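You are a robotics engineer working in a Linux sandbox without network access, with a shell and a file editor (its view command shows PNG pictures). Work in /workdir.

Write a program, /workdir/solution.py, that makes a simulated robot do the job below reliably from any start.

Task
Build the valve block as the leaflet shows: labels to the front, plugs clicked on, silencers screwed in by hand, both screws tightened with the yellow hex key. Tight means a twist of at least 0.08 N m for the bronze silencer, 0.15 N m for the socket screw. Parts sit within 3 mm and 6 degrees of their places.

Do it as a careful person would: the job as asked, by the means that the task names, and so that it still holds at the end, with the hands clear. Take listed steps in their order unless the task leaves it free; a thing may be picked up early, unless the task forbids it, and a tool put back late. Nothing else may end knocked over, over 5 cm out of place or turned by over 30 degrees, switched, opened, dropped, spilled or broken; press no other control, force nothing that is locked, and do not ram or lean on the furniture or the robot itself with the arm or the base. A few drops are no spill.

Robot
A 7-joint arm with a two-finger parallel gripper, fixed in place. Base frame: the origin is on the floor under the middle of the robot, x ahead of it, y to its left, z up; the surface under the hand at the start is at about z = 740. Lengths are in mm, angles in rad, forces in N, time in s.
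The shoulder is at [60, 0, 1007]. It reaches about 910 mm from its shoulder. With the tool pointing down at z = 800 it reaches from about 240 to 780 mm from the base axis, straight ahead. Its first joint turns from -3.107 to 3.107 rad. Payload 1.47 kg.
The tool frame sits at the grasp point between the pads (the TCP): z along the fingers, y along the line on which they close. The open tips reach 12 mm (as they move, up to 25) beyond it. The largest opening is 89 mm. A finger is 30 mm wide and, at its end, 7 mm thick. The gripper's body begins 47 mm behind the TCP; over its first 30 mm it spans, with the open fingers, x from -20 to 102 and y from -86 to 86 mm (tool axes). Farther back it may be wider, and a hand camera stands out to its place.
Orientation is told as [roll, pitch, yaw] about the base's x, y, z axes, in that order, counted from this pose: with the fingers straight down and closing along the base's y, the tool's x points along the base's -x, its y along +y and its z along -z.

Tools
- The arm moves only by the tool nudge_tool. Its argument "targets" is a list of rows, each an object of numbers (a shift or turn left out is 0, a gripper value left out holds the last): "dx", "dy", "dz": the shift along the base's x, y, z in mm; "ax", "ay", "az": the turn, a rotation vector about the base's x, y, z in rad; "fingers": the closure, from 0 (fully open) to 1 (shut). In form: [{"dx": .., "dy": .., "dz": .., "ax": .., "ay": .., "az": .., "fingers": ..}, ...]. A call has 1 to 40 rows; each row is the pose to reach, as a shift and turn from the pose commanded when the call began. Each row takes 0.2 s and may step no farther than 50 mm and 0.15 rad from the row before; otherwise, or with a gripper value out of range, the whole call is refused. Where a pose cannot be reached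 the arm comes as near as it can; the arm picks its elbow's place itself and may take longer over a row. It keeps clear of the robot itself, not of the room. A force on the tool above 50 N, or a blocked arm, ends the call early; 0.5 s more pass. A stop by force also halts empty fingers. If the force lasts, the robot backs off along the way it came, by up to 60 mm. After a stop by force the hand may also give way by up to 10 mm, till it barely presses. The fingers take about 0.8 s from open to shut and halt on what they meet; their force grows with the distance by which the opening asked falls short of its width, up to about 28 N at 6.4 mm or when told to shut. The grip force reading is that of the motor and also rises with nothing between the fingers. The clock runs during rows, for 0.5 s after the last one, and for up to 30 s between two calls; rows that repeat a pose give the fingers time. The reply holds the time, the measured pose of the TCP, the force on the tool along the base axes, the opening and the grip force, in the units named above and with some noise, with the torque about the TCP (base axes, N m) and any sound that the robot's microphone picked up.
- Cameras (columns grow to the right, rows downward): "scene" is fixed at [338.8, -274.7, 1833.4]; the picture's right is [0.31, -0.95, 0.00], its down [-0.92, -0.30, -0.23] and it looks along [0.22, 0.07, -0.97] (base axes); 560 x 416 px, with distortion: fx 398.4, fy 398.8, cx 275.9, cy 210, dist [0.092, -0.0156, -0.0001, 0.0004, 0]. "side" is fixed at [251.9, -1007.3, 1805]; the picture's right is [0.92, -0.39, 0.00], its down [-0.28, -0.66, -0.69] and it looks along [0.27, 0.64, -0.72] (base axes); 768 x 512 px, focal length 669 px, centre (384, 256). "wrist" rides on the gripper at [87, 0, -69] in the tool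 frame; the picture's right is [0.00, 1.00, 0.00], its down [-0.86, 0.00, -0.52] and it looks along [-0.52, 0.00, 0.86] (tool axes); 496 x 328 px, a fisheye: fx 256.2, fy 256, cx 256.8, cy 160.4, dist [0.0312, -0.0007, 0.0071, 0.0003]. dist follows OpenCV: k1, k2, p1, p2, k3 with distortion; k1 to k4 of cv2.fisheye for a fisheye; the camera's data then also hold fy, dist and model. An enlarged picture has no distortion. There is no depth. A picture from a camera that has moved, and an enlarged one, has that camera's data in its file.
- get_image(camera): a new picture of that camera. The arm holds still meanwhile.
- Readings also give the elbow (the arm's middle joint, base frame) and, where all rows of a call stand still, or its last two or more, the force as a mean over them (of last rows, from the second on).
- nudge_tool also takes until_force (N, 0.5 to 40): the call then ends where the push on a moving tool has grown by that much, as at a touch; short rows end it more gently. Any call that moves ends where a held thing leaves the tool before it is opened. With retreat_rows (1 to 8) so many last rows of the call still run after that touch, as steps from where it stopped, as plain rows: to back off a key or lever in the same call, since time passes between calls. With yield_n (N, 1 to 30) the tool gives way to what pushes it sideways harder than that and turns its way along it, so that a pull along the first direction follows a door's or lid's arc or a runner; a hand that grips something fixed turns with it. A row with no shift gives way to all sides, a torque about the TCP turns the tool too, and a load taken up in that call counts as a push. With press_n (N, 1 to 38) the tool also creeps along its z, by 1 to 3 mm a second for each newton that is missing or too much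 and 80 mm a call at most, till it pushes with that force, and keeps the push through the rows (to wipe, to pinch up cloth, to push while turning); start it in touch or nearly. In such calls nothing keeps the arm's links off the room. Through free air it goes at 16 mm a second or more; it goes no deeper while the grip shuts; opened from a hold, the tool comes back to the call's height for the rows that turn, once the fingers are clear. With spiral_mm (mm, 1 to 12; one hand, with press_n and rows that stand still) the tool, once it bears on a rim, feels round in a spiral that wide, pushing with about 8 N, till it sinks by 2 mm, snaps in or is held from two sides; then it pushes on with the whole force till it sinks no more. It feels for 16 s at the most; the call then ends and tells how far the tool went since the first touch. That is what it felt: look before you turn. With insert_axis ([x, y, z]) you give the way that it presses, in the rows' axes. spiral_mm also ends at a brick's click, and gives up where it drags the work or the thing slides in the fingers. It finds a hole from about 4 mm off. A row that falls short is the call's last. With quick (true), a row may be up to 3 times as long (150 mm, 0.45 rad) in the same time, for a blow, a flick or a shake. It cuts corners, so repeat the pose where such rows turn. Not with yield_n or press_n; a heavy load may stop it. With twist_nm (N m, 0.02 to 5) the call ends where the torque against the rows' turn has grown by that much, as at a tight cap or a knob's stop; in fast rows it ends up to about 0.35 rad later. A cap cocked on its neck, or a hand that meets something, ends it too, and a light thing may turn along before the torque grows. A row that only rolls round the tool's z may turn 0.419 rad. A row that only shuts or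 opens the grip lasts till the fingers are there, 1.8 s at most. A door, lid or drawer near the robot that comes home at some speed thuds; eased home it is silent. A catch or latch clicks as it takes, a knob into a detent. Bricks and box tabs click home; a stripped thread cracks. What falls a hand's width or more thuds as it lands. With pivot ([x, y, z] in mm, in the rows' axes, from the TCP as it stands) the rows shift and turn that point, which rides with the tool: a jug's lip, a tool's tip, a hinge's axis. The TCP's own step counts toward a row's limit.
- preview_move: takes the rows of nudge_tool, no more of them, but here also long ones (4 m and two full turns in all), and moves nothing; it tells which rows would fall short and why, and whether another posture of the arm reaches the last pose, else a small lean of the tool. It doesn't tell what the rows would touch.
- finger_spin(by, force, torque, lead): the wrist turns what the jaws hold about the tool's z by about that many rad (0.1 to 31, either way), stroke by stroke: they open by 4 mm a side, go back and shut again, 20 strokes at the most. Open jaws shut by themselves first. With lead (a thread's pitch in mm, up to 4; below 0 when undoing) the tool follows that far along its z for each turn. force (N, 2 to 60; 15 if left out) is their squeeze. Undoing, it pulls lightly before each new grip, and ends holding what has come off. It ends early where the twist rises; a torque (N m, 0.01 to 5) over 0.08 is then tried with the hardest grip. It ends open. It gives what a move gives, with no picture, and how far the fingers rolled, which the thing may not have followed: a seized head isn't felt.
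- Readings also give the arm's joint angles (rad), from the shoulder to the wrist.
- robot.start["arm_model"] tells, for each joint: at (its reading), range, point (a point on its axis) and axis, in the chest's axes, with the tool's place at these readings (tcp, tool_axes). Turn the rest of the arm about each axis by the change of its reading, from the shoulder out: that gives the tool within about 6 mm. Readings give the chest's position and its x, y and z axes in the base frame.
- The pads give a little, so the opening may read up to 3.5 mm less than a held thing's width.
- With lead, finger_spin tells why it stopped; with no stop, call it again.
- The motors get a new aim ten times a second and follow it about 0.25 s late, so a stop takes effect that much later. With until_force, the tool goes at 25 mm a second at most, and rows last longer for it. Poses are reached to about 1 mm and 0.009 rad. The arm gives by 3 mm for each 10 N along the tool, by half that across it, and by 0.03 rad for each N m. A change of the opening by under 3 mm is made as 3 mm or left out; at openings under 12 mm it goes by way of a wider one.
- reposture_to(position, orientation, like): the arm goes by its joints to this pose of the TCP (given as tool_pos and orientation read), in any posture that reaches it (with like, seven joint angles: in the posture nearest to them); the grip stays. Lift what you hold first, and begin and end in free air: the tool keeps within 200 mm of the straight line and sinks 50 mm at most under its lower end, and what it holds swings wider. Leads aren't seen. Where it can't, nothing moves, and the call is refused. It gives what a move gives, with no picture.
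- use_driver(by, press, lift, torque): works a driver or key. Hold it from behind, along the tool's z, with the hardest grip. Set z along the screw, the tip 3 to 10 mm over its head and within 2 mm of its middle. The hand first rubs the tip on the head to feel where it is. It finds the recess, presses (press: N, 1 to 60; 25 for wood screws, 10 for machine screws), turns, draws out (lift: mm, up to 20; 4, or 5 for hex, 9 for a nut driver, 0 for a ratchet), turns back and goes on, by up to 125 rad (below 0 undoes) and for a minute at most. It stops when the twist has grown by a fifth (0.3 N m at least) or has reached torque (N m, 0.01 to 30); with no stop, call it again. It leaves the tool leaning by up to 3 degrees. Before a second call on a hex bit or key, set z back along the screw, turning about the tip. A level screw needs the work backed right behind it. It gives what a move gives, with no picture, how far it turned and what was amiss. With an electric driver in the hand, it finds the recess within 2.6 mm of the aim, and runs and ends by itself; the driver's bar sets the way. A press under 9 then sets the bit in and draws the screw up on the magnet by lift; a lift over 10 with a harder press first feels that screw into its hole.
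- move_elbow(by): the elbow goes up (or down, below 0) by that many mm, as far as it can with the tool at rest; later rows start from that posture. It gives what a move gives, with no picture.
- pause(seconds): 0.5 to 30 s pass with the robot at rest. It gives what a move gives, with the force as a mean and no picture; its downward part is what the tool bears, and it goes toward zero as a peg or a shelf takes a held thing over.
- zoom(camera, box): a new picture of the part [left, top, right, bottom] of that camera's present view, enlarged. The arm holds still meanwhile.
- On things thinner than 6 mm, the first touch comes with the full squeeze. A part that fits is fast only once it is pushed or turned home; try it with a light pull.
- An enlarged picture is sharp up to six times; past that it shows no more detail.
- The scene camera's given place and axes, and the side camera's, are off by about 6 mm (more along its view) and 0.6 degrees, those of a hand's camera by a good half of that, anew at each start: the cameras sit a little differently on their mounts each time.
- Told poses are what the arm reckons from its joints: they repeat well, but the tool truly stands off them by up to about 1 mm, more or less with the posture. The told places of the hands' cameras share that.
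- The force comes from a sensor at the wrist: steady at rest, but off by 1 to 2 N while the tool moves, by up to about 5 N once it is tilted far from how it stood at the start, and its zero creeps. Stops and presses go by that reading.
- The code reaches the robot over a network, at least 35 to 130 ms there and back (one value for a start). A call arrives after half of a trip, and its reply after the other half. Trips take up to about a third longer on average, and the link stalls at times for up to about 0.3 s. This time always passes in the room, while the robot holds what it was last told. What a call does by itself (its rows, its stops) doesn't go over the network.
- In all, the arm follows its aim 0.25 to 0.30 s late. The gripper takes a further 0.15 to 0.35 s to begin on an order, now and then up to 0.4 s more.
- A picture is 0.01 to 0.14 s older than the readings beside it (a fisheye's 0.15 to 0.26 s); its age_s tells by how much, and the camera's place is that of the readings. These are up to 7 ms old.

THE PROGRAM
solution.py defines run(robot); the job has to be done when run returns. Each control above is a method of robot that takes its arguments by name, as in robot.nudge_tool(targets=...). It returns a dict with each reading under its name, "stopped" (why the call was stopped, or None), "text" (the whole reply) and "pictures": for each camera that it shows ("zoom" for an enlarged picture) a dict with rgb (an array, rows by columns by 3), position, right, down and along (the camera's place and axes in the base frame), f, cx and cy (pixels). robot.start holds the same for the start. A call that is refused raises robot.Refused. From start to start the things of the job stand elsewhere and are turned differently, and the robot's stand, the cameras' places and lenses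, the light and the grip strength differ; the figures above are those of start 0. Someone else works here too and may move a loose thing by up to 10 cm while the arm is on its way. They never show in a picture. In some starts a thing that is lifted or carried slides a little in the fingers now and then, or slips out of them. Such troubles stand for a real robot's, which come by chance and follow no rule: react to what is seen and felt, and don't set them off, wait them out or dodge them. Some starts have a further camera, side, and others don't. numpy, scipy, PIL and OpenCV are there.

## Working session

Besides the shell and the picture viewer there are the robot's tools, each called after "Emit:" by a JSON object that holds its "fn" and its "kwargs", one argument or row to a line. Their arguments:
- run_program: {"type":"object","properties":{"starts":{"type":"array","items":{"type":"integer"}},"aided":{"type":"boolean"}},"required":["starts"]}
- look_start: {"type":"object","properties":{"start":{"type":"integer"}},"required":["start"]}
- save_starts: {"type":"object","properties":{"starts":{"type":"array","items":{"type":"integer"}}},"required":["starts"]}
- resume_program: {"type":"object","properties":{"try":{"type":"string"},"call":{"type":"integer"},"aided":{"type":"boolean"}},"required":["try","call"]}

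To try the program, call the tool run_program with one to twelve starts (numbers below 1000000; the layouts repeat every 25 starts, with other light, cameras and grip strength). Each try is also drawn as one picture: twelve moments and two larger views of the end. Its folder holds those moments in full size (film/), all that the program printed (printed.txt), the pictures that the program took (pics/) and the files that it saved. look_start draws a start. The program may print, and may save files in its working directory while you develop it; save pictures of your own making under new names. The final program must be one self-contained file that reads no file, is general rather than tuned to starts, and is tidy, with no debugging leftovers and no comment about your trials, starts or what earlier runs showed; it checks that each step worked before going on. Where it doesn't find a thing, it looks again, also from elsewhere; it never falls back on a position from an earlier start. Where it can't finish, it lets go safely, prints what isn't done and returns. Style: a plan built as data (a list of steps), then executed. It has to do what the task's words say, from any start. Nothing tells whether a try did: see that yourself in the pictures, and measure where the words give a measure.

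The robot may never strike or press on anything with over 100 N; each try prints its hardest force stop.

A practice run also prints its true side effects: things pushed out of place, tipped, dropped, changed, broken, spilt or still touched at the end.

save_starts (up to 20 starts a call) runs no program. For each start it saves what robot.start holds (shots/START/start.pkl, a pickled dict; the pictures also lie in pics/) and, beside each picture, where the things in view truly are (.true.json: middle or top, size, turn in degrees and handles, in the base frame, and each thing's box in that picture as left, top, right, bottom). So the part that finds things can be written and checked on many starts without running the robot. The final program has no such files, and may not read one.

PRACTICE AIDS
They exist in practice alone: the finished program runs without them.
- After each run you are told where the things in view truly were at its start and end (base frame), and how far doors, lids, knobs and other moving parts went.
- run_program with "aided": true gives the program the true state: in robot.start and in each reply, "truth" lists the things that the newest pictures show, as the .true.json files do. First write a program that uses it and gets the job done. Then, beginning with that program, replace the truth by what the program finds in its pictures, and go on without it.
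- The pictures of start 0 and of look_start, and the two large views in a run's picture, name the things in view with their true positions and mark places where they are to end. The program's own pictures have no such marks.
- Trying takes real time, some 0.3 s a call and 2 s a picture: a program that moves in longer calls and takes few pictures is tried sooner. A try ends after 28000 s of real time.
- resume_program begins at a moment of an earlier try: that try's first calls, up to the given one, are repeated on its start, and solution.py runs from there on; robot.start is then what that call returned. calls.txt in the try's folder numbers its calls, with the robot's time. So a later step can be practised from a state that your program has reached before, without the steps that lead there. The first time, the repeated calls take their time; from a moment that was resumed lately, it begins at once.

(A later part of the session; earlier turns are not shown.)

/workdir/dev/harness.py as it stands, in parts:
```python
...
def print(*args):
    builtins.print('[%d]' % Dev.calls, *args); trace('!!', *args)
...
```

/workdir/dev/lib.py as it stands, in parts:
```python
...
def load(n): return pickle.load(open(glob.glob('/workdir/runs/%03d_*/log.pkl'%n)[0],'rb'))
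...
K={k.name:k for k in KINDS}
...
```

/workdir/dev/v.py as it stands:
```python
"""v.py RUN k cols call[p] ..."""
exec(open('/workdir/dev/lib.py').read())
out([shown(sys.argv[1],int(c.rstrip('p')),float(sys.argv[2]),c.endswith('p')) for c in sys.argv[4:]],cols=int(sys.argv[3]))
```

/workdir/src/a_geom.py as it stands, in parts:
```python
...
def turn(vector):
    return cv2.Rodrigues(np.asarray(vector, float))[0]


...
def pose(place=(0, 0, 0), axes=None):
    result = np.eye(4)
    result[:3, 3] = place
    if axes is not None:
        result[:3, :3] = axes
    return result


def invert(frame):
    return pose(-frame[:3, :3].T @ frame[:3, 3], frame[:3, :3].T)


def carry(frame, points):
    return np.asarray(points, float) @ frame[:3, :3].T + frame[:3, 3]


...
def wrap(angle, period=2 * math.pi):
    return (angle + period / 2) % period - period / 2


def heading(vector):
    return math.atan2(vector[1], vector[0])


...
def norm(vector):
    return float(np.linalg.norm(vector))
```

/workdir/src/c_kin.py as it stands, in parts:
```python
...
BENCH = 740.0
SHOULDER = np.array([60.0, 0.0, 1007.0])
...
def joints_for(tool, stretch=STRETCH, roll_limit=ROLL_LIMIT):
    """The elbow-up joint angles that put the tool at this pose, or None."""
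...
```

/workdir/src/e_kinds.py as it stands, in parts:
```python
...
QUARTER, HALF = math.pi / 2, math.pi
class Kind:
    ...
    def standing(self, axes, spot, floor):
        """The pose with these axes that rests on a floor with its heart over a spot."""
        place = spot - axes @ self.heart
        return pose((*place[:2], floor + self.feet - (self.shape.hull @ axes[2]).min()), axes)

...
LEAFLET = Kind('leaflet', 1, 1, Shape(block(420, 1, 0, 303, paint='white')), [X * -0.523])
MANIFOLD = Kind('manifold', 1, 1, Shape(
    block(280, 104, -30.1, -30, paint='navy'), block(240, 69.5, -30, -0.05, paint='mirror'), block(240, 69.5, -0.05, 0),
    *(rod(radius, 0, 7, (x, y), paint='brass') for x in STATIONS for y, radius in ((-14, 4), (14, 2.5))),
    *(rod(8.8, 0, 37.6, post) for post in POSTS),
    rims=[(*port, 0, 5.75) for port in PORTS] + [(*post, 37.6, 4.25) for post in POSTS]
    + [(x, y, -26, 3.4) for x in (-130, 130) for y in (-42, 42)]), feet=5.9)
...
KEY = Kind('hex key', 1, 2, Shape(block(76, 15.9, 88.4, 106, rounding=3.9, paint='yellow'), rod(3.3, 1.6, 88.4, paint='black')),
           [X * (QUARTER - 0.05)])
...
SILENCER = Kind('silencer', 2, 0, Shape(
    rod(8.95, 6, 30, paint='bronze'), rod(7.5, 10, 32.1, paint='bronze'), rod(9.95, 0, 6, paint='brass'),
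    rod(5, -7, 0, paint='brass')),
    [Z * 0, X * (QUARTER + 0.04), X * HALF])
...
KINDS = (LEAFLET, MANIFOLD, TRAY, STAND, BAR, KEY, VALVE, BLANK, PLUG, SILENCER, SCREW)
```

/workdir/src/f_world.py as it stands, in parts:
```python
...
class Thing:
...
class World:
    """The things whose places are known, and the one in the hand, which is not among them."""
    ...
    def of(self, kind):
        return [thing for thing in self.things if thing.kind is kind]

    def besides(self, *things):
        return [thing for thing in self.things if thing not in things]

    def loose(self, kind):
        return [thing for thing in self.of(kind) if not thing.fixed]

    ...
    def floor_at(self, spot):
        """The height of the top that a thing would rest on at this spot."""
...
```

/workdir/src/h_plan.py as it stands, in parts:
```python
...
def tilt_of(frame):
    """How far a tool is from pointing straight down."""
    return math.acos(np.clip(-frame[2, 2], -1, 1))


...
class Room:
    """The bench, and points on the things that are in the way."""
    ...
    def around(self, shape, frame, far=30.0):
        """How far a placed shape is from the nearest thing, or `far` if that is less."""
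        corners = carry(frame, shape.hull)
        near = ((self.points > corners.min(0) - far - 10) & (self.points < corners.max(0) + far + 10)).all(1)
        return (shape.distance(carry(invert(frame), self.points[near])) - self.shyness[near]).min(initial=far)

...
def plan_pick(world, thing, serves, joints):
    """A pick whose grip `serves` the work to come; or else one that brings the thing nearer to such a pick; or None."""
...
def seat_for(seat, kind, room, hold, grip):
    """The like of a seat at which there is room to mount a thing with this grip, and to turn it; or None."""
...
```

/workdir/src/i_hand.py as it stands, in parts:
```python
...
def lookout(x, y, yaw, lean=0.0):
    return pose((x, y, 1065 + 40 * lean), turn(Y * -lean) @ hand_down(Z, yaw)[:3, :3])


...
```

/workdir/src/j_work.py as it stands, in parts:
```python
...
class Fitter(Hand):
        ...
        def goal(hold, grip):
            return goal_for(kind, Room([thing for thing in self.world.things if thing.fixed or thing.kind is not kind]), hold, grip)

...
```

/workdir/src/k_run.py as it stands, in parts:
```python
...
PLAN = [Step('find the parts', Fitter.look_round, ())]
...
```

```bash
cd /workdir && L(){ awk -v a=$2 -v b=$3 '$1>=a && $1<=b' runs/$1/log.txt | sed 's/stopped in row [0-9]*: the //' | cut -c1-${4:-170}; }; L 025_start103 575 670 150 | grep -v " base \| over "; L 025_start103 724 745
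```

```text
 579 1078.2 held 0 [ 0.85  0.05 -0.02][-0.001 -0.008 -0.001] P(a2886 s0.89 p0.96 e0.80 m462) P(a2886 s0.89 p0.96 e0.80 m462)
 582 1083.6 tap [ 0.  -0.6  0. ] [-0.29 -1.12  4.17] [ 0.2  0.2 -0.1]
 587 1096.9 wind 2.073 0.043 [-1.1 -1.5 -2.7] None
 592 1103.2 held 0 [ 0.07 -0.02  0.  ][-0.003  0.001 -0.001] P(a2385 s0.73 p0.94 e0.99 m466) P(a2385 s0.73 p0.94 e0.99 m466)
 595 1107.6 tap [0. 0. 0.] [-0.01 -0.01  2.78] [-0.3  0.4 -0.8]
 601 1116.1 held 1 [18.55 -2.14  2.51][-0.054 -0.208 -0.014] P(a2879 s0.89 p0.92 e0.35 m149) P(a2743 s0.90 p0.98 e0.74 m415)
 602 1120.0 !! tighten the left screw with the key: the hex key has slid in the fingers
 606 1126.0 held 1 [-20.32  -3.35  -1.77][0.027 0.229 0.035] P(a2738 s0.90 p0.98 e0.50 m261) P(a2965 s0.92 p0.97 e0.89 m535)
 610 1134.2 rim -2.223 force on the tool changed by as much as was asked
 613 1136.3 held 1 [ 8.36 -0.31 -1.3 ][ 0.03  -0.09   0.023] P(a2886 s0.89 p0.89 e0.62 m295) P(a2919 s0.92 p0.97 e0.86 m500)
 616 1142.8 tap [0. 0. 0.] [ 0.56 -0.06  2.84] [-0.3  0.   0.2]
 619 1151.1 wind 2.003 -0.015 [-0.2  0.  -0.6] None
 624 1156.6 held 0 [-2.57 -0.01 -0.02][0.005 0.028 0.004] P(a2942 s0.92 p0.97 e0.75 m442) P(a2942 s0.92 p0.97 e0.75 m442)
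 627 1163.0 tap [0. 0. 0.] [ 0.23 -0.4   3.4 ] [-0.1  0.1  0.2]
 632 1172.5 wind 1.042 -0.018 [-0.2  0.2 -0.2] None
 637 1178.0 held 1 [ 0.94  0.8  -0.4 ][ 0.008 -0.003  0.024] P(a2958 s0.92 p0.95 e0.78 m455) P(a2939 s0.92 p0.98 e0.83 m503)
 640 1185.3 tap [0. 0. 0.] [-0.11  0.19 -3.88] [ 0.   0.1 -0.8]
 641 1190.5 wind 2.150 -0.020 [ 0.   0.3 -0.9] None
 646 1196.0 held 0 [ 0.22  0.24 -0.  ][-0.002 -0.001 -0.002] P(a2879 s0.90 p0.97 e0.81 m476) P(a2879 s0.90 p0.97 e0.81 m476)
 649 1201.1 tap [0. 0. 0.] [ 0.38 -0.25 -3.28] [-0.3  0.5 -0.9]
 650 1206.3 wind 2.148 -0.024 [-0.2  0.2 -1. ] None
 655 1211.8 held 1 [0.64 0.13 1.82][-0.01  -0.019 -0.029] P(a2891 s0.90 p0.96 e0.76 m442) P(a2888 s0.90 p0.98 e0.87 m519)
 658 1219.3 tap [0. 0. 0.] [ 0.15 -0.28 -3.28] [ 0.   0.  -0.1]
 659 1224.5 wind 2.154 -0.030 [ 0.1  0.1 -0.4] None
 664 1230.0 held 0 [-2.63  0.03 -0.01][-0.001  0.028 -0.002] P(a2906 s0.90 p0.97 e0.82 m483) P(a2906 s0.90 p0.97 e0.82 m483)
 667 1233.8 tap [0. 0. 0.] [ 0.47 -0.35  4.91] [0.1 0.2 0.2]
 670 1241.5 wind 1.784 -0.027 [ 0.1 -0.2 -0.1] None
 724 1343.1 wind 2.152 -0.040 [ 0.   0.3 -0.7] None
 727 1347.6 !! tighten the left screw with the key: the screw does not get tight
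 731 1353.5 base key holder [-0.15 -0.01 -0.  ] P(a4747 s1.00 p0.95 e0.90 m770)
 731 1353.5 held 0 [1.28 0.21 0.17][-0.004 -0.013 -0.002] P(a2863 s0.90 p0.97 e0.83 m481) P(a2863 s0.90 p0.97 e0.83 m481)
 734 1357.3 rim 3.630 None
 735 1357.3 base key holder [0.2  0.15 0.  ] P(a4748 s1.00 p0.95 e0.88 m753)
 735 1357.3 held 1 [-17.74   0.16  -0.89][0.005 0.202 0.014] P(a2883 s0.90 p0.97 e0.76 m441) P(a2988 s0.93 p0.97 e0.90 m555)
 736 1360.1 >> out of reach, approached as far as the arm can: row 2 (row 2: the arm is stretched; short by 3.0 mm and 0.052 rad)
 736 1360.1 !! tighten the left screw with the key: the hand did not get there: None
 736 1360.1 !! tighten the left screw with the key: there is no place to put the hex key down
 736 1360.1 !! tighten the left screw with the key: there is no place to put the hex key down
 736 1360.1 !! tighten the left screw with the key: there is no place to put the hex key down
 736 1360.1 !! tighten the left screw with the key: there is no place to put the hex key down
 736 1360.1 !! tighten the left screw with the key: there is no place to put the hex key down
 744 1374.3 !! Not done from step 20 tighten the left screw with the key
```

```bash
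cd /workdir && L(){ awk -v a=$2 -v b=$3 '$1>=a && $1<=b' runs/$1/log.txt | sed 's/stopped in row [0-9]*: the //' | cut -c1-${4:-170}; }; L 025_start103 555 602 150; python3 dev/v.py 025_start103 0.75 4 579 592 601 606 613 624 637 646
```

```text
 556 1047.9 wind 3.423 0.010 [ 0.4  1.2 -0.3] None
 561 1054.4 base manifold [ 0.42 -0.34  0.01] P(a8758 s0.96 p1.00 e0.99 m1751)
 561 1054.4 held 0 [ 1.03 -0.13 -0.  ][ 0.001 -0.009  0.004] P(a2450 s0.75 p0.96 e0.96 m466) P(a2450 s0.75 p0.96 e0.96 m466)
 563 1056.7 over [0. 0. 0.] [-0.2   0.83  6.58]
 564 1058.6 tap [0. 0. 0.] [-0.7   0.67  3.38] [-0.3  0.1 -0.3]
 570 1065.5 base manifold [-0.12 -0.23  0.01] P(a7449 s0.74 p1.00 e0.97 m1581)
 570 1065.5 held 0 [ 1.71 -0.06 -0.02][ 0.001 -0.017 -0.   ] P(a2890 s0.89 p0.96 e0.82 m469) P(a2890 s0.89 p0.96 e0.82 m469)
 572 1069.5 over [0.3 0.  0. ] [0.57 0.68 7.49]
 573 1071.3 tap [0.3 0.  0. ] [0.22 0.29 3.58] [-0.5  0.1 -0.4]
 579 1078.2 base manifold [ 0.14 -0.08  0.01] P(a7404 s0.74 p1.00 e0.97 m1435)
 579 1078.2 held 0 [ 0.85  0.05 -0.02][-0.001 -0.008 -0.001] P(a2886 s0.89 p0.96 e0.80 m462) P(a2886 s0.89 p0.96 e0.80 m462)
 581 1082.0 over [ 0.  -0.6  0. ] [-0.49 -1.02  7.97]
 582 1083.6 tap [ 0.  -0.6  0. ] [-0.29 -1.12  4.17] [ 0.2  0.2 -0.1]
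 587 1096.9 wind 2.073 0.043 [-1.1 -1.5 -2.7] None
 592 1103.2 base manifold [-0.27 -0.18  0.01] P(a8222 s0.94 p1.00 e0.99 m1732)
 592 1103.2 held 0 [ 0.07 -0.02  0.  ][-0.003  0.001 -0.001] P(a2385 s0.73 p0.94 e0.99 m466) P(a2385 s0.73 p0.94 e0.99 m466)
 594 1105.5 over [0. 0. 0.] [ 0.39 -0.45  8.08]
 595 1107.6 tap [0. 0. 0.] [-0.01 -0.01  2.78] [-0.3  0.4 -0.8]
 601 1116.1 base manifold [-0.22  0.06 -0.  ] P(a7272 s0.72 p1.00 e0.97 m1409)
 601 1116.1 held 1 [18.55 -2.14  2.51][-0.054 -0.208 -0.014] P(a2879 s0.89 p0.92 e0.35 m149) P(a2743 s0.90 p0.98 e0.74 m415)
 602 1120.0 !! tighten the left screw with the key: the hex key has slid in the fingers
```

View /workdir/view/a.png

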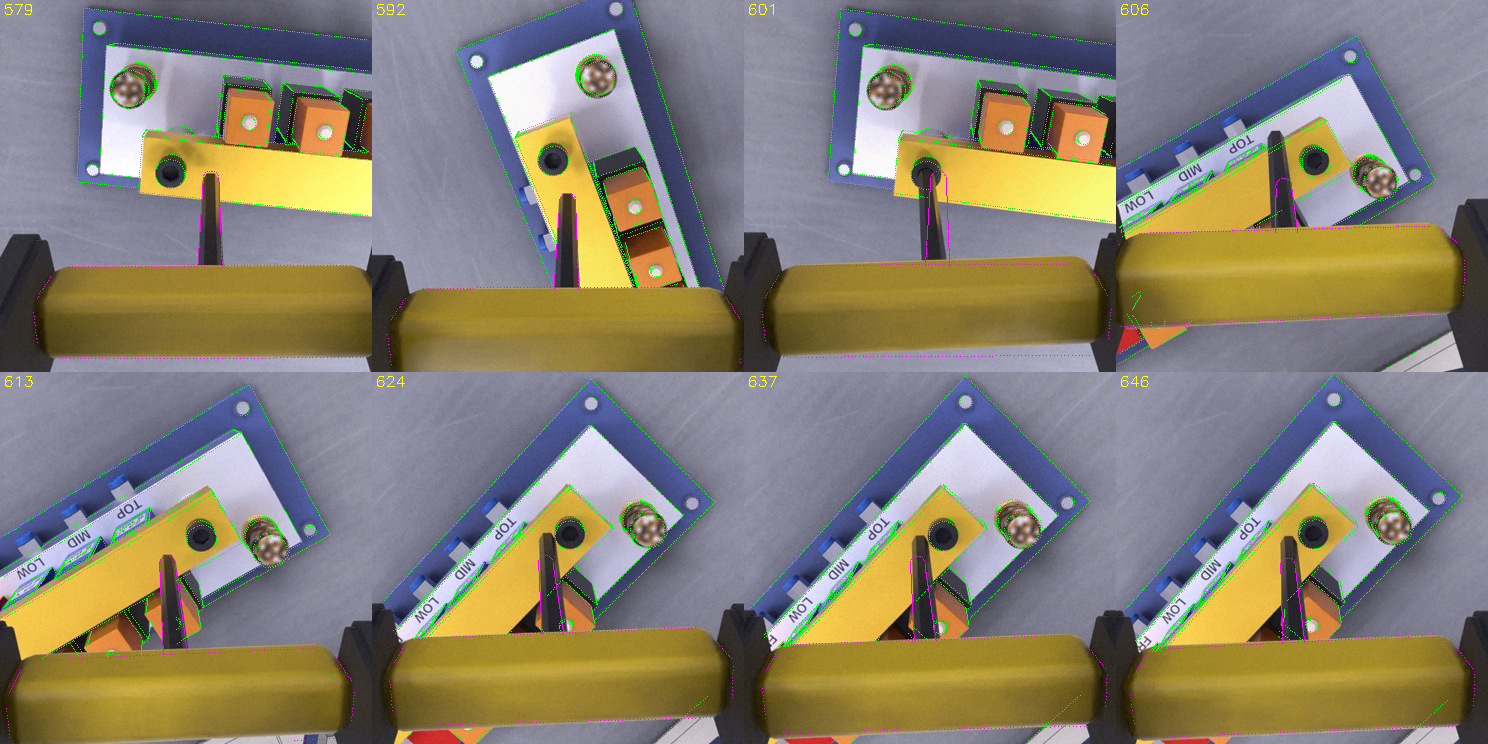

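```bash
cd /workdir && L(){ awk -v a=$2 -v b=$3 '$1>=a && $1<=b' runs/$1/log.txt | sed 's/stopped in row [0-9]*: the //' | cut -c1-${4:-170}; }; L 025_start103 505 556 130 | grep -v " base \| over "; echo; L 025_start109 560 781 110 | grep -v " base \| over " | awk '!/wind/ || !p || NR%5==0 {print} {p=/wind/}'
```

```text
 505  944.3 wind 3.796 -0.019 [-1.1 -2.5 -0.2] None
 510  958.2 wind 3.796 0.021 [-2.  -2.1 -0.2] None
 515  972.4 wind 3.796 0.020 [-1.7 -2.  -0.2] None
 520  986.7 wind 3.796 -0.020 [ 0.4 -0.2 -2. ] None
 525  998.7 wind 1.604 -0.020 [-0.1  0.1 -0.1] None
 530 1004.5 measured screw [ 0.38 -0.12  0.01] [-0.05  0.01  1.44][ 0.    -0.001 -0.002] P(a184 s1.00 p0.77 e0.95 m79)
 530 1004.5 ==== step 20 tighten the left screw with the key cpu 118
 533 1009.7 examined hex key <[ 734.9 -366.7  747.9] yaw 1.26 zz 1.00> P(a2665 s1.00 p0.92 e0.86 m392) [(0, 0)]
 533 1009.7 pick hex key <[ 734.8 -366.6  747.7] yaw 1.26 zz 1.00> 76 <[  0.    2.  104.5] yaw -1.57 zz -0.97> None
 536 1014.2 before closing P(a3202 s1.00 p0.95 e0.95 m510) 0.391
 543 1024.4 held 0 [-0.59  0.01  0.11][ 0.002  0.004 -0.   ] P(a1925 s0.59 p0.93 e0.96 m403) P(a1925 s0.59 p0.93 e0.96 m403)
 547 1030.2 rim -0.301 force on the tool changed by as much as was asked
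 550 1032.3 held 0 [-0.17  0.16  0.  ][-0.002  0.001 -0.002] P(a2458 s0.75 p0.95 e0.93 m450) P(a2458 s0.75 p0.95 e0.93 m450)
 553 1037.1 tap [0. 0. 0.] [0.4  0.35 3.4 ] [0.2 0.2 0.2]
 556 1047.9 wind 3.423 0.010 [ 0.4  1.2 -0.3] None

 562 1018.3 held 0 [-0.01 -0.01  0.01][-0.001  0.005 -0.004] P(a1252 s0.39 p0.91 e0.88 m297) P(a1252 s0.39 p0.
 564 1021.5 tap [0. 0. 0.] [0.12 0.07 3.81] [0.2 0.5 0.1]
 567 1032.3 wind 3.430 -0.000 [-0.1  0.3 -1.3] None
 572 1038.5 held 0 [-1.08  0.04 -0.02][-0.002 -0.009 -0.004] P(a1233 s0.38 p0.90 e0.97 m333) P(a1233 s0.38 p0.
 575 1042.1 tap [0. 0. 0.] [0.32 0.36 7.38] [ 0.4  0.5 -0.1]
 578 1044.1 held 0 [ 1.42 -0.15  0.03][0.001 0.005 0.006] P(a1225 s0.38 p0.90 e0.94 m322) P(a1225 s0.38 p0.90 
 580 1047.9 tap [-0.3 -0.3  0. ] [ 0.12 -0.11  0.1 ] [ 0.5  0.4 -0.4]
 581 1055.9 wind 3.173 0.010 [ 0.2  0.1 -0.9] None
 586 1062.1 held 0 [ 0.01 -0.04  0.02][ 0.001 -0.001  0.004] P(a1224 s0.38 p0.90 e0.96 m335) P(a1224 s0.38 p0.
 589 1066.9 tap [0. 0. 0.] [ 0.14  0.38 -0.14] [0.1 0.3 1.3]
 590 1075.2 wind 2.826 0.010 [-0.2  0.2 -1. ] torque grew by the amount asked
 594 1079.2 wind 3.146 0.071 [-1.2  0.  -2.9] None
 600 1086.5 held 0 [-0.02  0.02  0.03][ 0.001 -0.     0.002] P(a1224 s0.38 p0.86 e0.96 m322) P(a1224 s0.38 p0.
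 603 1091.3 tap [0. 0. 0.] [-0.07  0.02 -0.47] [0.4 0.7 0.2]
 604 1092.3 wind 0.053 0.000 [ 0.4  0.5 -0.1] torque grew by the amount asked
 605 1093.3 wind 0.133 0.080 [ 0.4  0.7 -0.5] None
 610 1098.3 wind 0.533 0.170 [ 0.1  0.2 -0.4] None
 615 1103.4 wind 0.933 0.250 [-0.6  1.2 -0.2] None
 620 1107.5 measured screw [ 0.08 -0.38 -0.  ] [-0.05 -0.   -0.24][ 0.001  0.001 -0.   ] P(a173 s1.00 p0.58 e0
 620 1107.5 !! tighten the left screw with the key: the screw has stuck short of its seat
 624 1112.7 held 0 [0.13 0.08 0.23][-0.001 -0.002 -0.004] P(a1223 s0.38 p0.92 e0.90 m299) P(a1223 s0.38 p0.92 
 628 1118.5 rim -0.228 force on the tool changed by as much as was asked
 631 1120.5 held 0 [-0.15  0.03  0.01][-0.002  0.    -0.005] P(a1224 s0.38 p0.90 e0.87 m287) P(a1224 s0.38 p0.
 634 1124.6 tap [0. 0. 0.] [ 0.21 -0.69  4.71] [0.2 0.2 0. ]
 638 1129.9 wind 0.038 -0.010 [0.2 0.4 0. ] torque grew by the amount asked
 640 1132.1 wind 0.170 0.130 [ 0.9  0.6 -0.2] torque grew by the amount asked
 645 1136.2 measured screw [ 0.27  0.12 -0.01] [-0.05 -0.07 -0.24][-0.     0.001 -0.002] P(a172 s1.00 p0.64 e0
 645 1136.2 ==== step 21 tighten the right screw with the key cpu 105
 649 1140.5 held 0 [ 0.15 -0.27  0.03][ 0.003 -0.002  0.005] P(a1943 s0.60 p0.95 e0.97 m421) P(a1943 s0.60 p0.
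 652 1145.0 rim 0.819 force on the tool changed by as much as was asked
 655 1147.0 held 0 [ 0.43  0.1  -0.  ][0.    0.005 0.003] P(a2205 s0.69 p0.94 e0.93 m426) P(a2205 s0.69 p0.94 
 658 1151.1 tap [0. 0. 0.] [ 0.17 -0.2   3.58] [0.9 0.7 0.1]
 662 1162.2 wind 1.564 0.019 [ 0.4  0.2 -0.6] torque grew by the amount asked
 664 1164.2 wind 1.724 0.069 [ 0.7  0.3 -0.3] None
 669 1169.2 wind 2.124 0.069 [ 0.6  0.1 -0.3] None
 674 1174.2 wind 2.524 0.080 [-0.8  0.2 -0.5] None
 679 1179.3 wind 2.924 0.070 [-0.4  0.4 -2.9] None
 686 1187.5 held 0 [-0.06  0.11 -0.  ][-0.001  0.001 -0.001] P(a2173 s0.68 p0.95 e0.95 m438) P(a2173 s0.68 p0.
 688 1191.3 tap [0. 0. 0.] [-0.35  0.12 -0.08] [0.3 0.3 0. ]
 689 1192.4 wind 0.109 -0.000 [ 0.3  0.2 -0.1] torque grew by the amount asked
 694 1197.4 wind 0.509 0.060 [-0.2  0.6 -0.2] None
 699 1202.5 wind 0.909 0.060 [ 0.2  0.3 -0.8] None
 704 1207.6 wind 1.309 0.060 [-1.2  0.6 -0.3] None
 709 1212.6 wind 1.709 0.080 [-0.1  0.5 -0.2] None
 714 1217.7 wind 2.109 0.090 [ 0.4  0.8 -2.4] None
 719 1222.7 wind 2.509 0.110 [ 0.9  0.9 -1.8] None
 724 1227.8 wind 2.909 0.120 [ 0.3  0.9 -3.4] None
 733 1238.3 held 0 [0.03 0.06 0.01][-0.001 -0.001 -0.002] P(a2172 s0.68 p0.95 e0.94 m428) P(a2172 s0.68 p0.95 
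 735 1241.3 tap [0. 0. 0.] [-0.28 -0.12  3.16] [ 0.4  0.6 -0.4]
 740 1248.7 wind 0.052 -0.010 [ 0.2  0.7 -0.6] torque grew by the amount asked
 743 1251.7 wind 0.292 0.140 [ 0.5  0.8 -0.7] None
 748 1256.8 wind 0.692 0.160 [ 0.5  0.  -0.2] None
 753 1261.8 wind 1.092 0.199 [ 0.6  0.7 -0.7] None
 761 1268.9 measured screw [ 0.12  0.52 -0.01] [ 0.15 -0.15  0.03][ 0. -0. -0.] P(a173 s1.00 p0.75 e0.94 m76)
 761 1268.9 ==== step 22 put the key back cpu 107
 764 1272.0 held 0 [-0.06 -0.09  0.18][ 0.001 -0.006  0.002] P(a1736 s0.54 p0.95 e0.90 m363) P(a1736 s0.54 p0.
 767 1275.6 rim 4.011 None
 768 1275.6 held 0 [-0.38  0.02  0.17][0.    0.003 0.001] P(a1742 s0.54 p0.95 e0.88 m355) P(a1742 s0.54 p0.95 
 771 1286.5 tap [0. 0. 0.] [ 0.07 -0.38  2.58] [0.7 0.4 0.2]
 774 1289.6 examined hex key <[ 724.  -220.8  747.9] yaw 1.30 zz 1.00> P(a2789 s1.00 p0.95 e0.90 m445) [(0, 0)
 774 1289.6 ==== step 23 check the finished block cpu 107
 777 1293.5 measured silencer [ 0.01 -0.17 -0.  ] [ 0.01  0.13 -0.01][ 0.001 -0.001  0.001] P(a530 s1.00 p0.90
 777 1293.5 measured plug [ 0.02 -0.15 -0.  ] [-0.93 -0.26  0.31][ 0.002 -0.012  0.007] P(a648 s1.00 p0.98 e0.
 777 1293.5 measured plug [-0.01 -0.16  0.  ] [0.3  0.48 0.29][ 0.002 -0.01   0.001] P(a578 s1.00 p0.97 e0.79 
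 777 1293.5 measured clamp bar [-0.02 -0.17  0.  ] [-0.25 -0.64  0.67][0.008 0.003 0.001] P(a3820 s1.00 p0.94 
 777 1293.5 measured screw [ 0.07 -0.12  0.  ] [-0.46 -0.   -0.11][ 0.003 -0.003  0.001] P(a180 s1.00 p0.64 e0
 780 1299.8 measured silencer [-0.23  0.52  0.  ] [-0.1   0.2  -0.03][-0.     0.     0.001] P(a531 s1.00 p0.92
 780 1299.8 measured plug [-0.16  0.52  0.  ] [0.22 0.02 0.34][-0.002  0.01   0.001] P(a656 s1.00 p0.98 e0.70 
 780 1299.8 measured clamp bar [-0.15  0.55  0.  ] [ 0.72 -0.71  0.59][ 0.009 -0.011 -0.003] P(a3854 s1.00 p0.
 780 1299.8 measured screw [-0.19  0.54  0.  ] [-0.    0.07 -0.04][0.004 0.006 0.001] P(a180 s1.00 p0.63 e0.93
 781 1302.4 !! done
```

```bash
cd /workdir && L(){ awk -v a=$2 -v b=$3 '$1>=a && $1<=b' runs/$1/log.txt | sed 's/stopped in row [0-9]*: the //' | cut -c1-${4:-170}; }; L 025_start100 372 562 125 | grep -v " base \| over \| held 0"; echo;  L 025_start103 275 325 150 | grep -v " base \| over \| held 0"
```

```text
 380  682.0 examined plug <[540.2  80.  740.1] yaw -1.19 zz 1.00> P(a578 s1.00 p0.99 e0.80 m136) [(1, 0), (49, 35), (65, 25),
 380  682.0 pick plug <[540.2  80.1 740.1] yaw -1.19 zz 1.00> 20 <[ 0.  0. 31.] yaw 3.14 zz -1.00> None
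 383  687.5 before closing P(a624 s1.00 p0.98 e0.81 m143) 0.342
 393  703.9 rim 0.939 force on the tool changed by as much as was asked
 398  709.8 tap [0. 0. 0.] [-0.16 -0.68  1.4 ] [-0.6 -0.3  1.2]
 399  714.9 >> heard: snap
 399  714.9 home 0.012 ['heard: snap']
 402  717.3 measured plug [ 0.27  3.41 -0.01] [ 3.61  0.19 -0.18][0.    0.006 0.009] P(a589 s1.00 p0.99 e0.82 m141)
 402  717.3 !! put a plug on valve 3: the plug is not on its seat
 425  750.3 noticed plug <[ 653.1 -196.1  835.8] yaw -1.59 zz -0.96> P(a588 s1.00 p0.90 e0.63 m89)
 428  757.6 examined plug <[ 653.4 -148.9  825.4] yaw 0.81 zz -0.00> P(a592 s0.99 p0.93 e0.58 m69) [(4, 39), (10, 36), (17, 9
 431  767.3 !! put a plug on valve 3: the plug is not where it was
 454  802.4 noticed plug <[ 651.6 -196.4  810.1] yaw 1.54 zz 1.00> P(a534 s1.00 p0.98 e0.85 m143)
 457  806.5 examined plug <[ 653.6 -195.9  810.1] yaw 1.57 zz 1.00> P(a580 s1.00 p0.99 e0.81 m138) [(37, 24), (39, 24), (47, 
 457  806.5 pick plug <[ 653.6 -195.9  810.1] yaw -1.57 zz 1.00> 20 <[ 0.  0. 31.] yaw -0.00 zz -1.00> None
 460  813.0 before closing P(a624 s1.00 p0.98 e0.80 m140) 0.297
 468  823.4 rim 1.016 force on the tool changed by as much as was asked
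 472  828.4 tap [0. 0. 0.] [0.24 0.16 7.12] [-0.9 -0.5  1.1]
 477  834.4 tap [-0.3 -0.3  0. ] [-0.37 -1.31  7.22] [-0.9 -0.6  1. ]
 482  840.1 tap [-0.3  0.   0. ] [0.46 0.15 7.23] [-0.7 -0.7  1.2]
 487  845.6 tap [-0.3 -0.3  0. ] [ 0.39 -0.9   7.33] [-0.8 -0.5  1.3]
 492  851.4 tap [-0.6  0.   0. ] [-1.03  0.27  7.34] [-0.9 -0.6  1. ]
 497  857.5 tap [-0.3 -0.3  0. ] [-0.11 -1.04  7.25] [-0.7 -0.7  1.2]
 502  863.3 tap [-0.3  0.   0. ] [-0.25 -0.43  7.16] [-0.4 -0.6  0.8]
 507  869.5 tap [-0.3  0.6  0. ] [0.24 0.77 7.38] [-0.6 -0.4  1.2]
 512  875.2 tap [-0.3  0.3  0. ] [0.13 0.51 7.47] [-0.5 -0.7  1. ]
 517  880.7 tap [-0.6  0.   0. ] [ 0.2  -0.25  7.3 ] [-0.7 -0.5  1.1]
 522  886.0 tap [-0.6  0.6  0. ] [-0.3   1.31  7.58] [-0.2 -0.5  0.7]
 527  892.0 tap [-0.6  0.   0. ] [-0.48  0.1   7.43] [-0.6 -0.4  0.9]
 531  896.7 tap [1.2 0.  0. ] [ 1.45 -0.    7.35] [-0.8 -0.2  1.1]
 535  900.9 tap [-1.2 -0.6  0. ] [-0.88 -0.8   7.36] [-0.5 -0.3  1. ]
 539  906.8 tap [0.9 0.9 0. ] [ 1.43  0.4  -0.63] [-0.8 -0.2  1.2]
 540  911.9 home -0.722 []
 543  914.3 measured plug [ 0.33 -0.22 -0.01] [-0.45  0.23  0.46][0.001 0.013 0.022] P(a589 s1.00 p0.99 e0.80 m136)
 543  914.3 ==== step 14 see that plug 3 has clicked on cpu 113
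 546  923.8 pressed []
 547  923.8 measured plug [0.18 0.   0.  ] [0.05 0.22 1.13][-0.002  0.008  0.014] P(a566 s1.00 p0.99 e0.82 m140)
 547  923.8 !! see that plug 3 has clicked on: the plug has not clicked on
 550  933.6 pressed []
 551  933.6 measured plug [0.28 0.   0.01] [ 0.12 -0.67  1.21][-0.001  0.011  0.016] P(a582 s1.00 p0.98 e0.85 m149)
 551  933.6 !! see that plug 3 has clicked on: the plug has not clicked on
 554  943.3 pressed []
 555  943.3 measured plug [ 0.4 -0.  -0. ] [0.25 0.1  1.07][-0.003  0.01   0.019] P(a565 s1.00 p0.98 e0.81 m136)
 555  943.3 !! see that plug 3 has clicked on: the plug has not clicked on
 558  953.0 pressed []
 559  953.0 measured plug [ 0.12 -0.   -0.01] [ 0.14 -0.3   0.6 ][0.001 0.004 0.021] P(a581 s0.99 p0.98 e0.72 m112)
 559  953.0 ==== step 15 lay the clamp bar on its posts cpu 114
 562  957.2 examined clamp bar <[ 389.  -217.   740.1] yaw 0.68 zz 1.00> P(a4313 s1.00 p0.99 e1.00 m956) [(0, 0), (222, 30)]
 562  957.2 pick clamp bar <[ 389.  -217.1  740.3] yaw -2.46 zz 1.00> 26 <[44.   0.  27.9] yaw -0.00 zz -1.00> None

 276  522.2 measured plug [-0.61 -0.53  0.01] [0.56 0.32 0.05][ 0.002 -0.    -0.011] P(a592 s1.00 p0.99 e0.80 m136)
 276  522.2 ==== step 10 see that plug 1 has clicked on cpu 67
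 276  522.2 ==== step 11 put a plug on valve 2 cpu 67
 279  531.6 examined plug <[510.5  -7.5 748.9] yaw 1.44 zz -0.00> P(a630 s1.00 p0.99 e0.87 m178) [(67, 31), (68, 31), (119, 24), (137, 21)]
 279  531.6 pick plug <[510.5  -7.5 748.9] yaw 1.53 zz -0.00> 20 <[-18.1   0.   14. ] yaw 0.00 zz 0.00> <[540.   12.  748.9] yaw -1.57 zz 0.00>
 282  542.9 before closing P(a640 s1.00 p0.00 e0.13 m-176) 5.511
 284  545.9 !! put a plug on valve 2: the fingers did not find the plug as it was seen
 287  557.8 examined plug <[603.6 182.8 740.1] yaw 1.75 zz 1.00> P(a583 s1.00 p0.98 e0.82 m141) [(53, 35), (91, 35), (92, 25), (92, 35), (108, 37)]
 290  563.0 examined plug <[603.6 183.1 740.1] yaw 1.73 zz 1.00> P(a580 s1.00 p0.98 e0.79 m131) [(0, 0), (100, 25), (149, 37), (177, 17), (237, 35), (
 290  563.0 pick plug <[603.6 183.2 740.1] yaw 1.73 zz 1.00> 20 <[ 0.  0. 31.] yaw -0.00 zz -1.00> None
 293  568.7 before closing P(a623 s1.00 p0.96 e0.84 m147) 0.551
 303  584.4 rim 0.215 force on the tool changed by as much as was asked
 307  588.4 tap [0. 0. 0.] [0.07 0.13 6.  ] [-0.7  0.3 -0.1]
 312  594.6 tap [-0.3 -0.3  0. ] [-1.1  -0.36  1.31] [0.  0.3 0.7]
 313  599.1 >> heard: snap
 313  599.1 home 0.111 ['heard: snap']
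 316  601.5 measured plug [0.33 0.25 0.02] [-0.33 -0.79  0.36][-0.001  0.004 -0.026] P(a594 s1.00 p0.99 e0.78 m132)
 316  601.5 ==== step 12 see that plug 2 has clicked on cpu 88
 316  601.5 ==== step 13 put a plug on valve 3 cpu 88
 319  615.5 !! put a plug on valve 3: the plug is not where it was
 322  620.6 noticed plug <[553.8  67.7 748.9] yaw 1.45 zz -0.00> P(a647 s1.00 p0.99 e0.85 m191)
 325  626.1 examined plug <[529.8  62.  748.9] yaw 3.09 zz -0.00> P(a620 s1.00 p0.97 e0.81 m139) [(0, 0), (50, 32), (103, 20)]
```

```bash
cd /workdir && L(){ awk -v a=$2 -v b=$3 '$1>=a && $1<=b' runs/$1/log.txt | sed 's/stopped in row [0-9]*: the //' | cut -c1-${4:-170}; }; L 025_start109 85 135 150 | grep -v " base \| over "; grep -h "home" runs/025_*/log.txt | awk '{printf "%s ", $4}'; echo; sed -n 650,657p runs/025_start100/calls.txt | cut -c1-200; cat dev/p1.py dev/w2.py src/c_kin.py
```

```text
  85  188.3 measured silencer [ 0.06 -0.38 -0.01] [-0.11 -0.1   0.19][-0.    -0.     0.001] P(a564 s1.00 p0.80 e0.93 m255)
  85  188.3 ==== step 3 start the right silencer in its port cpu 34
  88  192.0 examined silencer <[ 559.8 -292.2  766. ] yaw -0.37 zz 1.00> P(a540 s1.00 p0.90 e0.93 m266) [(1, 0)]
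  88  192.0 pick silencer <[ 559.8 -292.2  766. ] yaw -1.13 zz 1.00> 19 <[ 0.  0. 41.] yaw 1.57 zz -1.00> None
  91  196.7 before closing P(a607 s1.00 p0.81 e0.95 m262) 0.325
  93  199.7 >> held thing left the tool
  93  199.7 !! start the right silencer in its port: the silencer slipped out of the fingers
  96  202.3 noticed silencer <[ 479.2 -138.   749.8] yaw -0.33 zz -0.04> P(a480 s0.70 p0.89 e0.77 m104)
  99  207.0 examined silencer <[ 479.9 -137.3  749.8] yaw -0.32 zz -0.04> P(a662 s1.00 p0.90 e0.84 m211) [(146, 41)]
  99  207.0 pick silencer <[ 479.9 -137.3  749.8] yaw -0.32 zz -0.04> 19 <[ 0.  20.6 32. ] yaw 1.57 zz -0.77> None
 102  212.2 before closing P(a660 s1.00 p0.84 e0.83 m203) 0.250
 108  223.0 held 0 [ 0.5   0.18 -0.07][0.001 0.003 0.   ] P(a654 s0.99 p0.47 e0.75 m113) P(a654 s0.99 p0.47 e0.75 m113)
 112  230.9 rim 0.083 force on the tool changed by as much as was asked
 114  231.9 held 0 [0.46 0.08 0.01][ 0.001 -0.002  0.   ] P(a652 s0.99 p0.40 e0.73 m96) P(a652 s0.99 p0.40 e0.73 m96)
 117  237.1 tap [0. 0. 0.] [0.13 0.95 4.26] [0.1 0.9 0.1]
 117  237.1 home 4.255 []
 119  240.1 wind 0.654 0.023 [1.7 2.3 2.3] None
 122  242.3 measured silencer [0.27 0.22 0.02] [ 0.01  0.05 -0.04][ 0.    -0.002  0.001] P(a658 s1.00 p0.87 e0.89 m242)
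 122  242.3 ==== step 4 screw the right silencer tight by hand cpu 41
 126  249.2 measured silencer [0.18 0.15 0.03] [ 0.01 -0.03  4.24][-0.    -0.     0.001] P(a564 s1.00 p0.85 e0.93 m265)
 129  263.3 wind 3.796 -0.010 [ 0.6  0.1 -0.1] None
 134  280.5 wind 3.796 -0.019 [ 1.2 -0.5 -2.1] None
3.999 4.300 -0.076 0.963 0.058 0.057 0.205 0.309 0.012 -0.722 0.424 6.769 3.897 3.997 0.203 0.107 -0.000 0.002 0.104 0.111 0.201 0.377 6.955 6.521 4.294 5.497 0.013 -0.178 0.305 0.209 0.107 0.104 0.303 0.864 7.534 5.300 4.255 0.298 0.107 0.105 0.105 -0.241 0.307 0.106 0.745 7.486 6.677 
650 1137.9 s zoom
651 1139.6 s nudge_tool
652 1142.6 s nudge_tool
653 1142.7 s zoom
654 1144.3 s nudge_tool
655 1145.7 s nudge_tool
656 1147.8 s reposture_to
657 1149.3 s nudge_tool
exec(open('/workdir/dev/lib.py').read())
def server(W,kind,place):
    seat=W.of(MANIFOLD)[0].pose@pose(place); room=Room([t for t in W.things if t.fixed or t.kind is not kind])
    return lambda hold,grip: seat_for(seat,kind,room,hold,grip) is not None
for run,call,kind,place in [('022_start9',113,SILENCER,(102,18,0)),('022_start6',339,PLUG,(16,14,34)),('022_start6',353,PLUG,(16,14,34)),('022_start6',367,PLUG,(16,14,34)),('022_start6',381,PLUG,(16,14,34))]:
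    v,W,h=getview(run,call); th=W.loose(kind)[0]; J=joints_for(v.tool,700,4); room=Room(W.besides(th))
    print(run,call,th.pose[:3,3].round(1),'z axis',th.pose[:3,2].round(2))
    for rest in kind.rests:
        print('  rest',rest[2].round(2),'picks',len(list(picks(th,rest,room,J))))
    t=time.time(); p=plan_pick(W,th,server(W,kind,place),J); print('  plan',p and (p.hold.width,p.grip[:3,3].round(1),round(tilt_of(p.pose@p.grip),2),p.goal is not None and (p.goal[:3,3].round(1),p.goal[:3,2].round(2))),round(time.time()-t,1))
exec(open('/workdir/dev/lib.py').read())
K={k.name:k for k in KINDS}
def world(s):
    W=World()
    for n,p,f in pickle.load(open(f'/tmp/world{s}.pkl','rb')):
        t=Thing(K[n],p); t.fixed=f; W.things.append(t)
    return W
if __name__=='__main__':
  for s in map(int,sys.argv[1:]):
    W=world(s); M=W.of(MANIFOLD)[0].pose; q=joints_for(lookout(600,10,QUARTER)); line=[]
    for st in PLAN:
        if st.skill is Fitter.mount: kind,place=st.details[:2]
        elif st.skill is Fitter.tighten_with_key: kind,place=KEY,np.array(st.details[1])+Z*4.7
        else: continue
        seat=M@pose(place); t0=time.time()
        suited=lambda h,g: seat_for(seat,kind,Room([t for t in W.things if t.fixed or t.kind is not kind]),h,g)
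        serves=lambda h,g: suited(h,g) is not None
        plans=[(t,plan_pick(W,t,serves,q)) for t in W.loose(kind)]
        t,p=min(plans,key=lambda pl:(pl[1] is None,bool(pl[1]) and pl[1].goal is not None))
        d='NONE(%s zz%.1f)'%(t.middle.round(),t.pose[2,2]) if p is None else 'w%d t%.2f%s'%(p.hold.width,tilt_of(p.pose@p.grip),'' if p.goal is None else ' R')
        if p and p.goal is None:
            a=shifted(p.pose@p.grip,Z*55); b=shifted(suited(p.hold,p.grip),Z*WAYS[kind].hover)@p.grip
            if joints_for(b) is None: d+=' UNREACH'
            else:
                r=route(Room(W.besides(t)),a,b,joints_for(a),p.hold.width,[Placed(kind.shape,invert(p.grip))])
                d+=' NOROUTE' if r is None else ' +%d'%(r[0][2,3]-a[2,3])
        line.append('%s:%s %.0fs'%(kind.name[:3],d,time.time()-t0))
        if kind is not KEY: t.pose=seat; t.fixed=True
    print(s,' | '.join(line))
# ---------------------------------------------------------------- the arm's geometry

BENCH = 740.0
SHOULDER = np.array([60.0, 0.0, 1007.0])
UPPER_ARM, FOREARM = (293.0, 52.5), (342.5, -77.5)      # along each link and across it
WRIST_ACROSS, WRIST_ALONG = 76.0, 246.8                 # from the wrist joint to the TCP
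STRETCH = 643.0                                         # farthest the wrist joint is sent from the shoulder
ROLL_LIMIT = 2.9                                        # of the last joint, with room to spare
HAND_DOWN = np.diag([-1.0, 1.0, -1.0])


def joints_for(tool, stretch=STRETCH, roll_limit=ROLL_LIMIT):
    """The elbow-up joint angles that put the tool at this pose, or None."""
    upper, fore = math.hypot(*UPPER_ARM), math.hypot(*FOREARM)
    along = tool[:3, 2]
    root = tool[:3, 3] - WRIST_ALONG * along - SHOULDER
    forearm = np.array([root[0], root[1], 0.0])
    for _ in range(25):
        out = forearm - (forearm @ along) * along
        out /= norm(out) + 1e-9
        wrist = root - WRIST_ACROSS * out
        span = min(max(norm(wrist), 100.0), upper + fore - 1e-3)
        swing = heading(wrist)
        pitch = math.atan2(math.hypot(wrist[0], wrist[1]), wrist[2])
        lift = pitch - math.acos((upper ** 2 + span ** 2 - fore ** 2) / (2 * upper * span))
        drop = pitch + math.acos((fore ** 2 + span ** 2 - upper ** 2) / (2 * fore * span))
        lift, drop = lift - math.atan2(*UPPER_ARM[::-1]), drop - math.atan2(*FOREARM[::-1])
        before = forearm
        forearm = np.array([math.sin(drop) * math.cos(swing), math.sin(drop) * math.sin(swing), math.cos(drop)])
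        if norm(forearm - before) < 1e-3:
            break
    else:
        return None
    bend = math.acos(np.clip(forearm @ along, -1, 1))
    if not 200 < norm(wrist) <= stretch or bend < 0.3:
        return None
    hinge, elbow = np.cross(out, along), np.array([-math.sin(swing), math.cos(swing), 0.0])
    forearm_roll = math.atan2(np.cross(elbow, hinge) @ forearm, elbow @ hinge)
    roll = math.atan2(np.cross(out, tool[:3, 0]) @ along, out @ tool[:3, 0])
    if abs(roll) > roll_limit or abs(forearm_roll) > 1.9:
        return None
    return np.array([swing, lift, 0.0, drop - lift, forearm_roll, bend, roll])


def tool_at(joints):
    """The tool's pose at these joint angles."""
    frame = pose(SHOULDER)
    links = [(Z, (0, 0, 0)), (Y, (0, 0, 0)), (Z, (UPPER_ARM[1], 0, UPPER_ARM[0])),
             (Y, (FOREARM[1], 0, FOREARM[0])), (Z, (0, 0, 0)), (Y, (-WRIST_ACROSS, 0, WRIST_ALONG)), (Z, (0, 0, 0))]
    for (axis, reach), angle in zip(links, joints):
        frame = frame @ pose(axes=turn(axis * angle)) @ pose(reach)
    return frame @ pose(axes=turn(Z * math.pi))


def hand_down(place, yaw):
    return pose(place, turn(Z * yaw) @ HAND_DOWN)


def tip_depth(opening):
    """How far the finger tips reach beyond the TCP at this opening."""
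    return math.sqrt(55 ** 2 - (opening / 2 - 9) ** 2) - 30
```

```bash
cd /workdir && cat > dev/w3.py <<'EOF'
"""w3.py kindname n seed: planner on random dropped poses"""
exec(open('/workdir/dev/lib.py').read())
def world_at(run,step):
    s=pickle.load(open(f'/workdir/runs/{run}/state{step:02d}.pkl','rb')); W=World()
    for d in s['things']:
        t=Thing(K[d['kind']],d['pose']); t.fixed=d['fixed']; W.things.append(t)
    return W
STEPS={'silencer':(1,3),'valve':(5,6,7),'blanking block':(8,),'plug':(9,11,13),'clamp bar':(15,),'screw':(16,18),'hex key':(20,)}
RUNS=['025_start100','025_start103','025_start104','025_start109','024_start10','022_start1','022_start2','022_start6']
def case(kind,rng):
    while True:
        run=rng.choice(RUNS); step=rng.choice(STEPS[kind.name])
        try: W=world_at(run,step)
        except FileNotFoundError: continue
        th=W.loose(kind)[rng.integers(len(W.loose(kind)))]; M=W.of(MANIFOLD)[0].pose
        place=np.array(PLAN[step].details[1],float)+Z*4.2*(kind is KEY); seat=M@pose(place)
        p=th.middle+(seat[:3,3]-th.middle)*max(0,rng.uniform(-1,1))+np.r_[rng.normal(size=2)*(80 if not kind.folds else 35),0]
        i=rng.integers(len(kind.rests)); th.pose=kind.standing(turn(Z*rng.uniform(0,7))@kind.rests[i],p,BENCH)
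        if kind is SILENCER and i==0: continue
        if Room(W.besides(th)).around(kind.shape,th.pose)>1 and W.floor_at(p)==BENCH and (carry(invert(W.of(LEAFLET)[0].pose),p)[1]<0 or True): return run,step,W,th,seat,i
def desc(p): return 'NONE' if p is None else 'w%d t%.2f%s'%(p.hold.width,tilt_of(p.pose@p.grip),'' if p.goal is None else ' R zz%.1f'%p.goal[2,2])
if __name__=='__main__':
    kind=next(k for k in KINDS if k.name.startswith(sys.argv[1])); rng=np.random.default_rng(int(sys.argv[3])); q=joints_for(lookout(600,10,QUARTER)); only=set(map(int,sys.argv[4:]))
    for n in range(int(sys.argv[2])):
        run,step,W,th,seat,i=case(kind,rng); t0=time.time()
        if only and n not in only: continue
        serves=lambda h,g: seat_for(seat,kind,Room([t for t in W.things if t.fixed or t.kind is not kind]),h,g) is not None
        p=plan_pick(W,th,serves,q); d=th.middle-SHOULDER
        print(n,run[4:],step,'rest',i,'r%d'%norm(d[:2]),'rel%.1f'%wrap(heading(th.pose[:,2])-heading(d)),'room%d'%Room(W.besides(th)).around(kind.shape,th.pose,60),desc(p),'%.0fs'%(time.time()-t0),flush=True)
EOF
(python3 dev/w3.py screw 24 1 > /tmp/o1 & python3 dev/w3.py sil 24 1 > /tmp/o2; wait); paste /tmp/o1 /tmp/o2 | column -t -s $'\t'
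```

```text
bash: column: command not found
```

```bash
cd /workdir && cat /tmp/o1; echo; cat /tmp/o2
```

```text
0 start109 18 rest 0 r639 rel1.8 room25 NONE 5s
1 start104 16 rest 1 r609 rel2.6 room6 NONE 1s
2 start2 18 rest 0 r525 rel-0.4 room1 NONE 3s
3 start100 18 rest 1 r502 rel0.2 room60 NONE 1s
4 start104 16 rest 0 r790 rel-3.1 room8 NONE 1s
5 start2 18 rest 1 r673 rel-0.4 room60 NONE 1s
6 start109 18 rest 0 r546 rel2.4 room20 NONE 6s
7 start2 18 rest 1 r534 rel-2.8 room14 NONE 1s
8 start2 18 rest 0 r698 rel-1.3 room30 NONE 5s
9 start100 18 rest 1 r566 rel-0.8 room44 NONE 1s
10 start2 18 rest 0 r510 rel-3.0 room3 NONE 6s
11 start2 16 rest 1 r705 rel-1.6 room37 NONE 1s
12 start109 18 rest 1 r670 rel-1.6 room16 NONE 1s
13 start103 16 rest 1 r543 rel-2.6 room16 NONE 1s
14 start10 16 rest 1 r553 rel2.3 room60 NONE 1s
15 start6 18 rest 1 r568 rel0.3 room31 NONE 1s
16 start10 18 rest 1 r684 rel1.1 room22 NONE 1s
17 start109 18 rest 0 r803 rel1.6 room60 NONE 0s
18 start104 16 rest 0 r480 rel1.2 room24 NONE 4s
19 start1 18 rest 1 r512 rel2.3 room52 NONE 1s
20 start6 18 rest 0 r672 rel1.4 room48 NONE 5s
21 start109 18 rest 1 r838 rel1.7 room60 NONE 1s
22 start6 16 rest 1 r495 rel-1.9 room60 NONE 1s
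23 start10 18 rest 1 r628 rel-0.3 room2 NONE 1s

0 start100 3 rest 2 r535 rel0.2 room60 NONE 4s
1 start104 1 rest 1 r753 rel-3.1 room10 NONE 1s
2 start2 3 rest 2 r608 rel-0.5 room33 NONE 4s
3 start109 3 rest 1 r550 rel2.3 room9 NONE 3s
4 start2 3 rest 1 r646 rel-1.4 room11 NONE 4s
5 start100 3 rest 2 r586 rel-0.9 room34 NONE 4s
6 start2 3 rest 1 r499 rel-3.1 room12 w19 t0.04 R zz-0.0 1s
7 start109 3 rest 2 r635 rel-1.7 room23 NONE 6s
8 start103 1 rest 2 r533 rel-2.7 room10 NONE 6s
9 start10 1 rest 1 r444 rel2.2 room60 w19 t0.83 0s
10 start109 3 rest 1 r747 rel1.5 room50 NONE 0s
11 start104 1 rest 1 r444 rel1.1 room29 w19 t0.04 R zz-0.0 1s
12 start1 3 rest 1 r545 rel2.3 room16 NONE 52s
13 start6 3 rest 1 r646 rel1.3 room23 NONE 43s
14 start109 3 rest 2 r764 rel1.7 room60 NONE 1s
15 start6 1 rest 2 r450 rel-2.0 room60 NONE 3s
16 start1 3 rest 2 r434 rel-1.9 room60 NONE 3s
17 start100 1 rest 2 r637 rel-0.3 room26 NONE 5s
18 start104 3 rest 2 r443 rel1.9 room37 NONE 4s
19 start6 1 rest 1 r545 rel-0.5 room1 NONE 2s
20 start100 3 rest 2 r675 rel-2.5 room9 NONE 4s
21 start100 3 rest 1 r741 rel-0.7 room34 w19 t0.31 R zz-0.0 1s
22 start100 3 rest 1 r673 rel-0.5 room33 w19 t0.04 R zz-0.0 1s
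23 start100 1 rest 1 r668 rel-0.3 room9 NONE 1s
```

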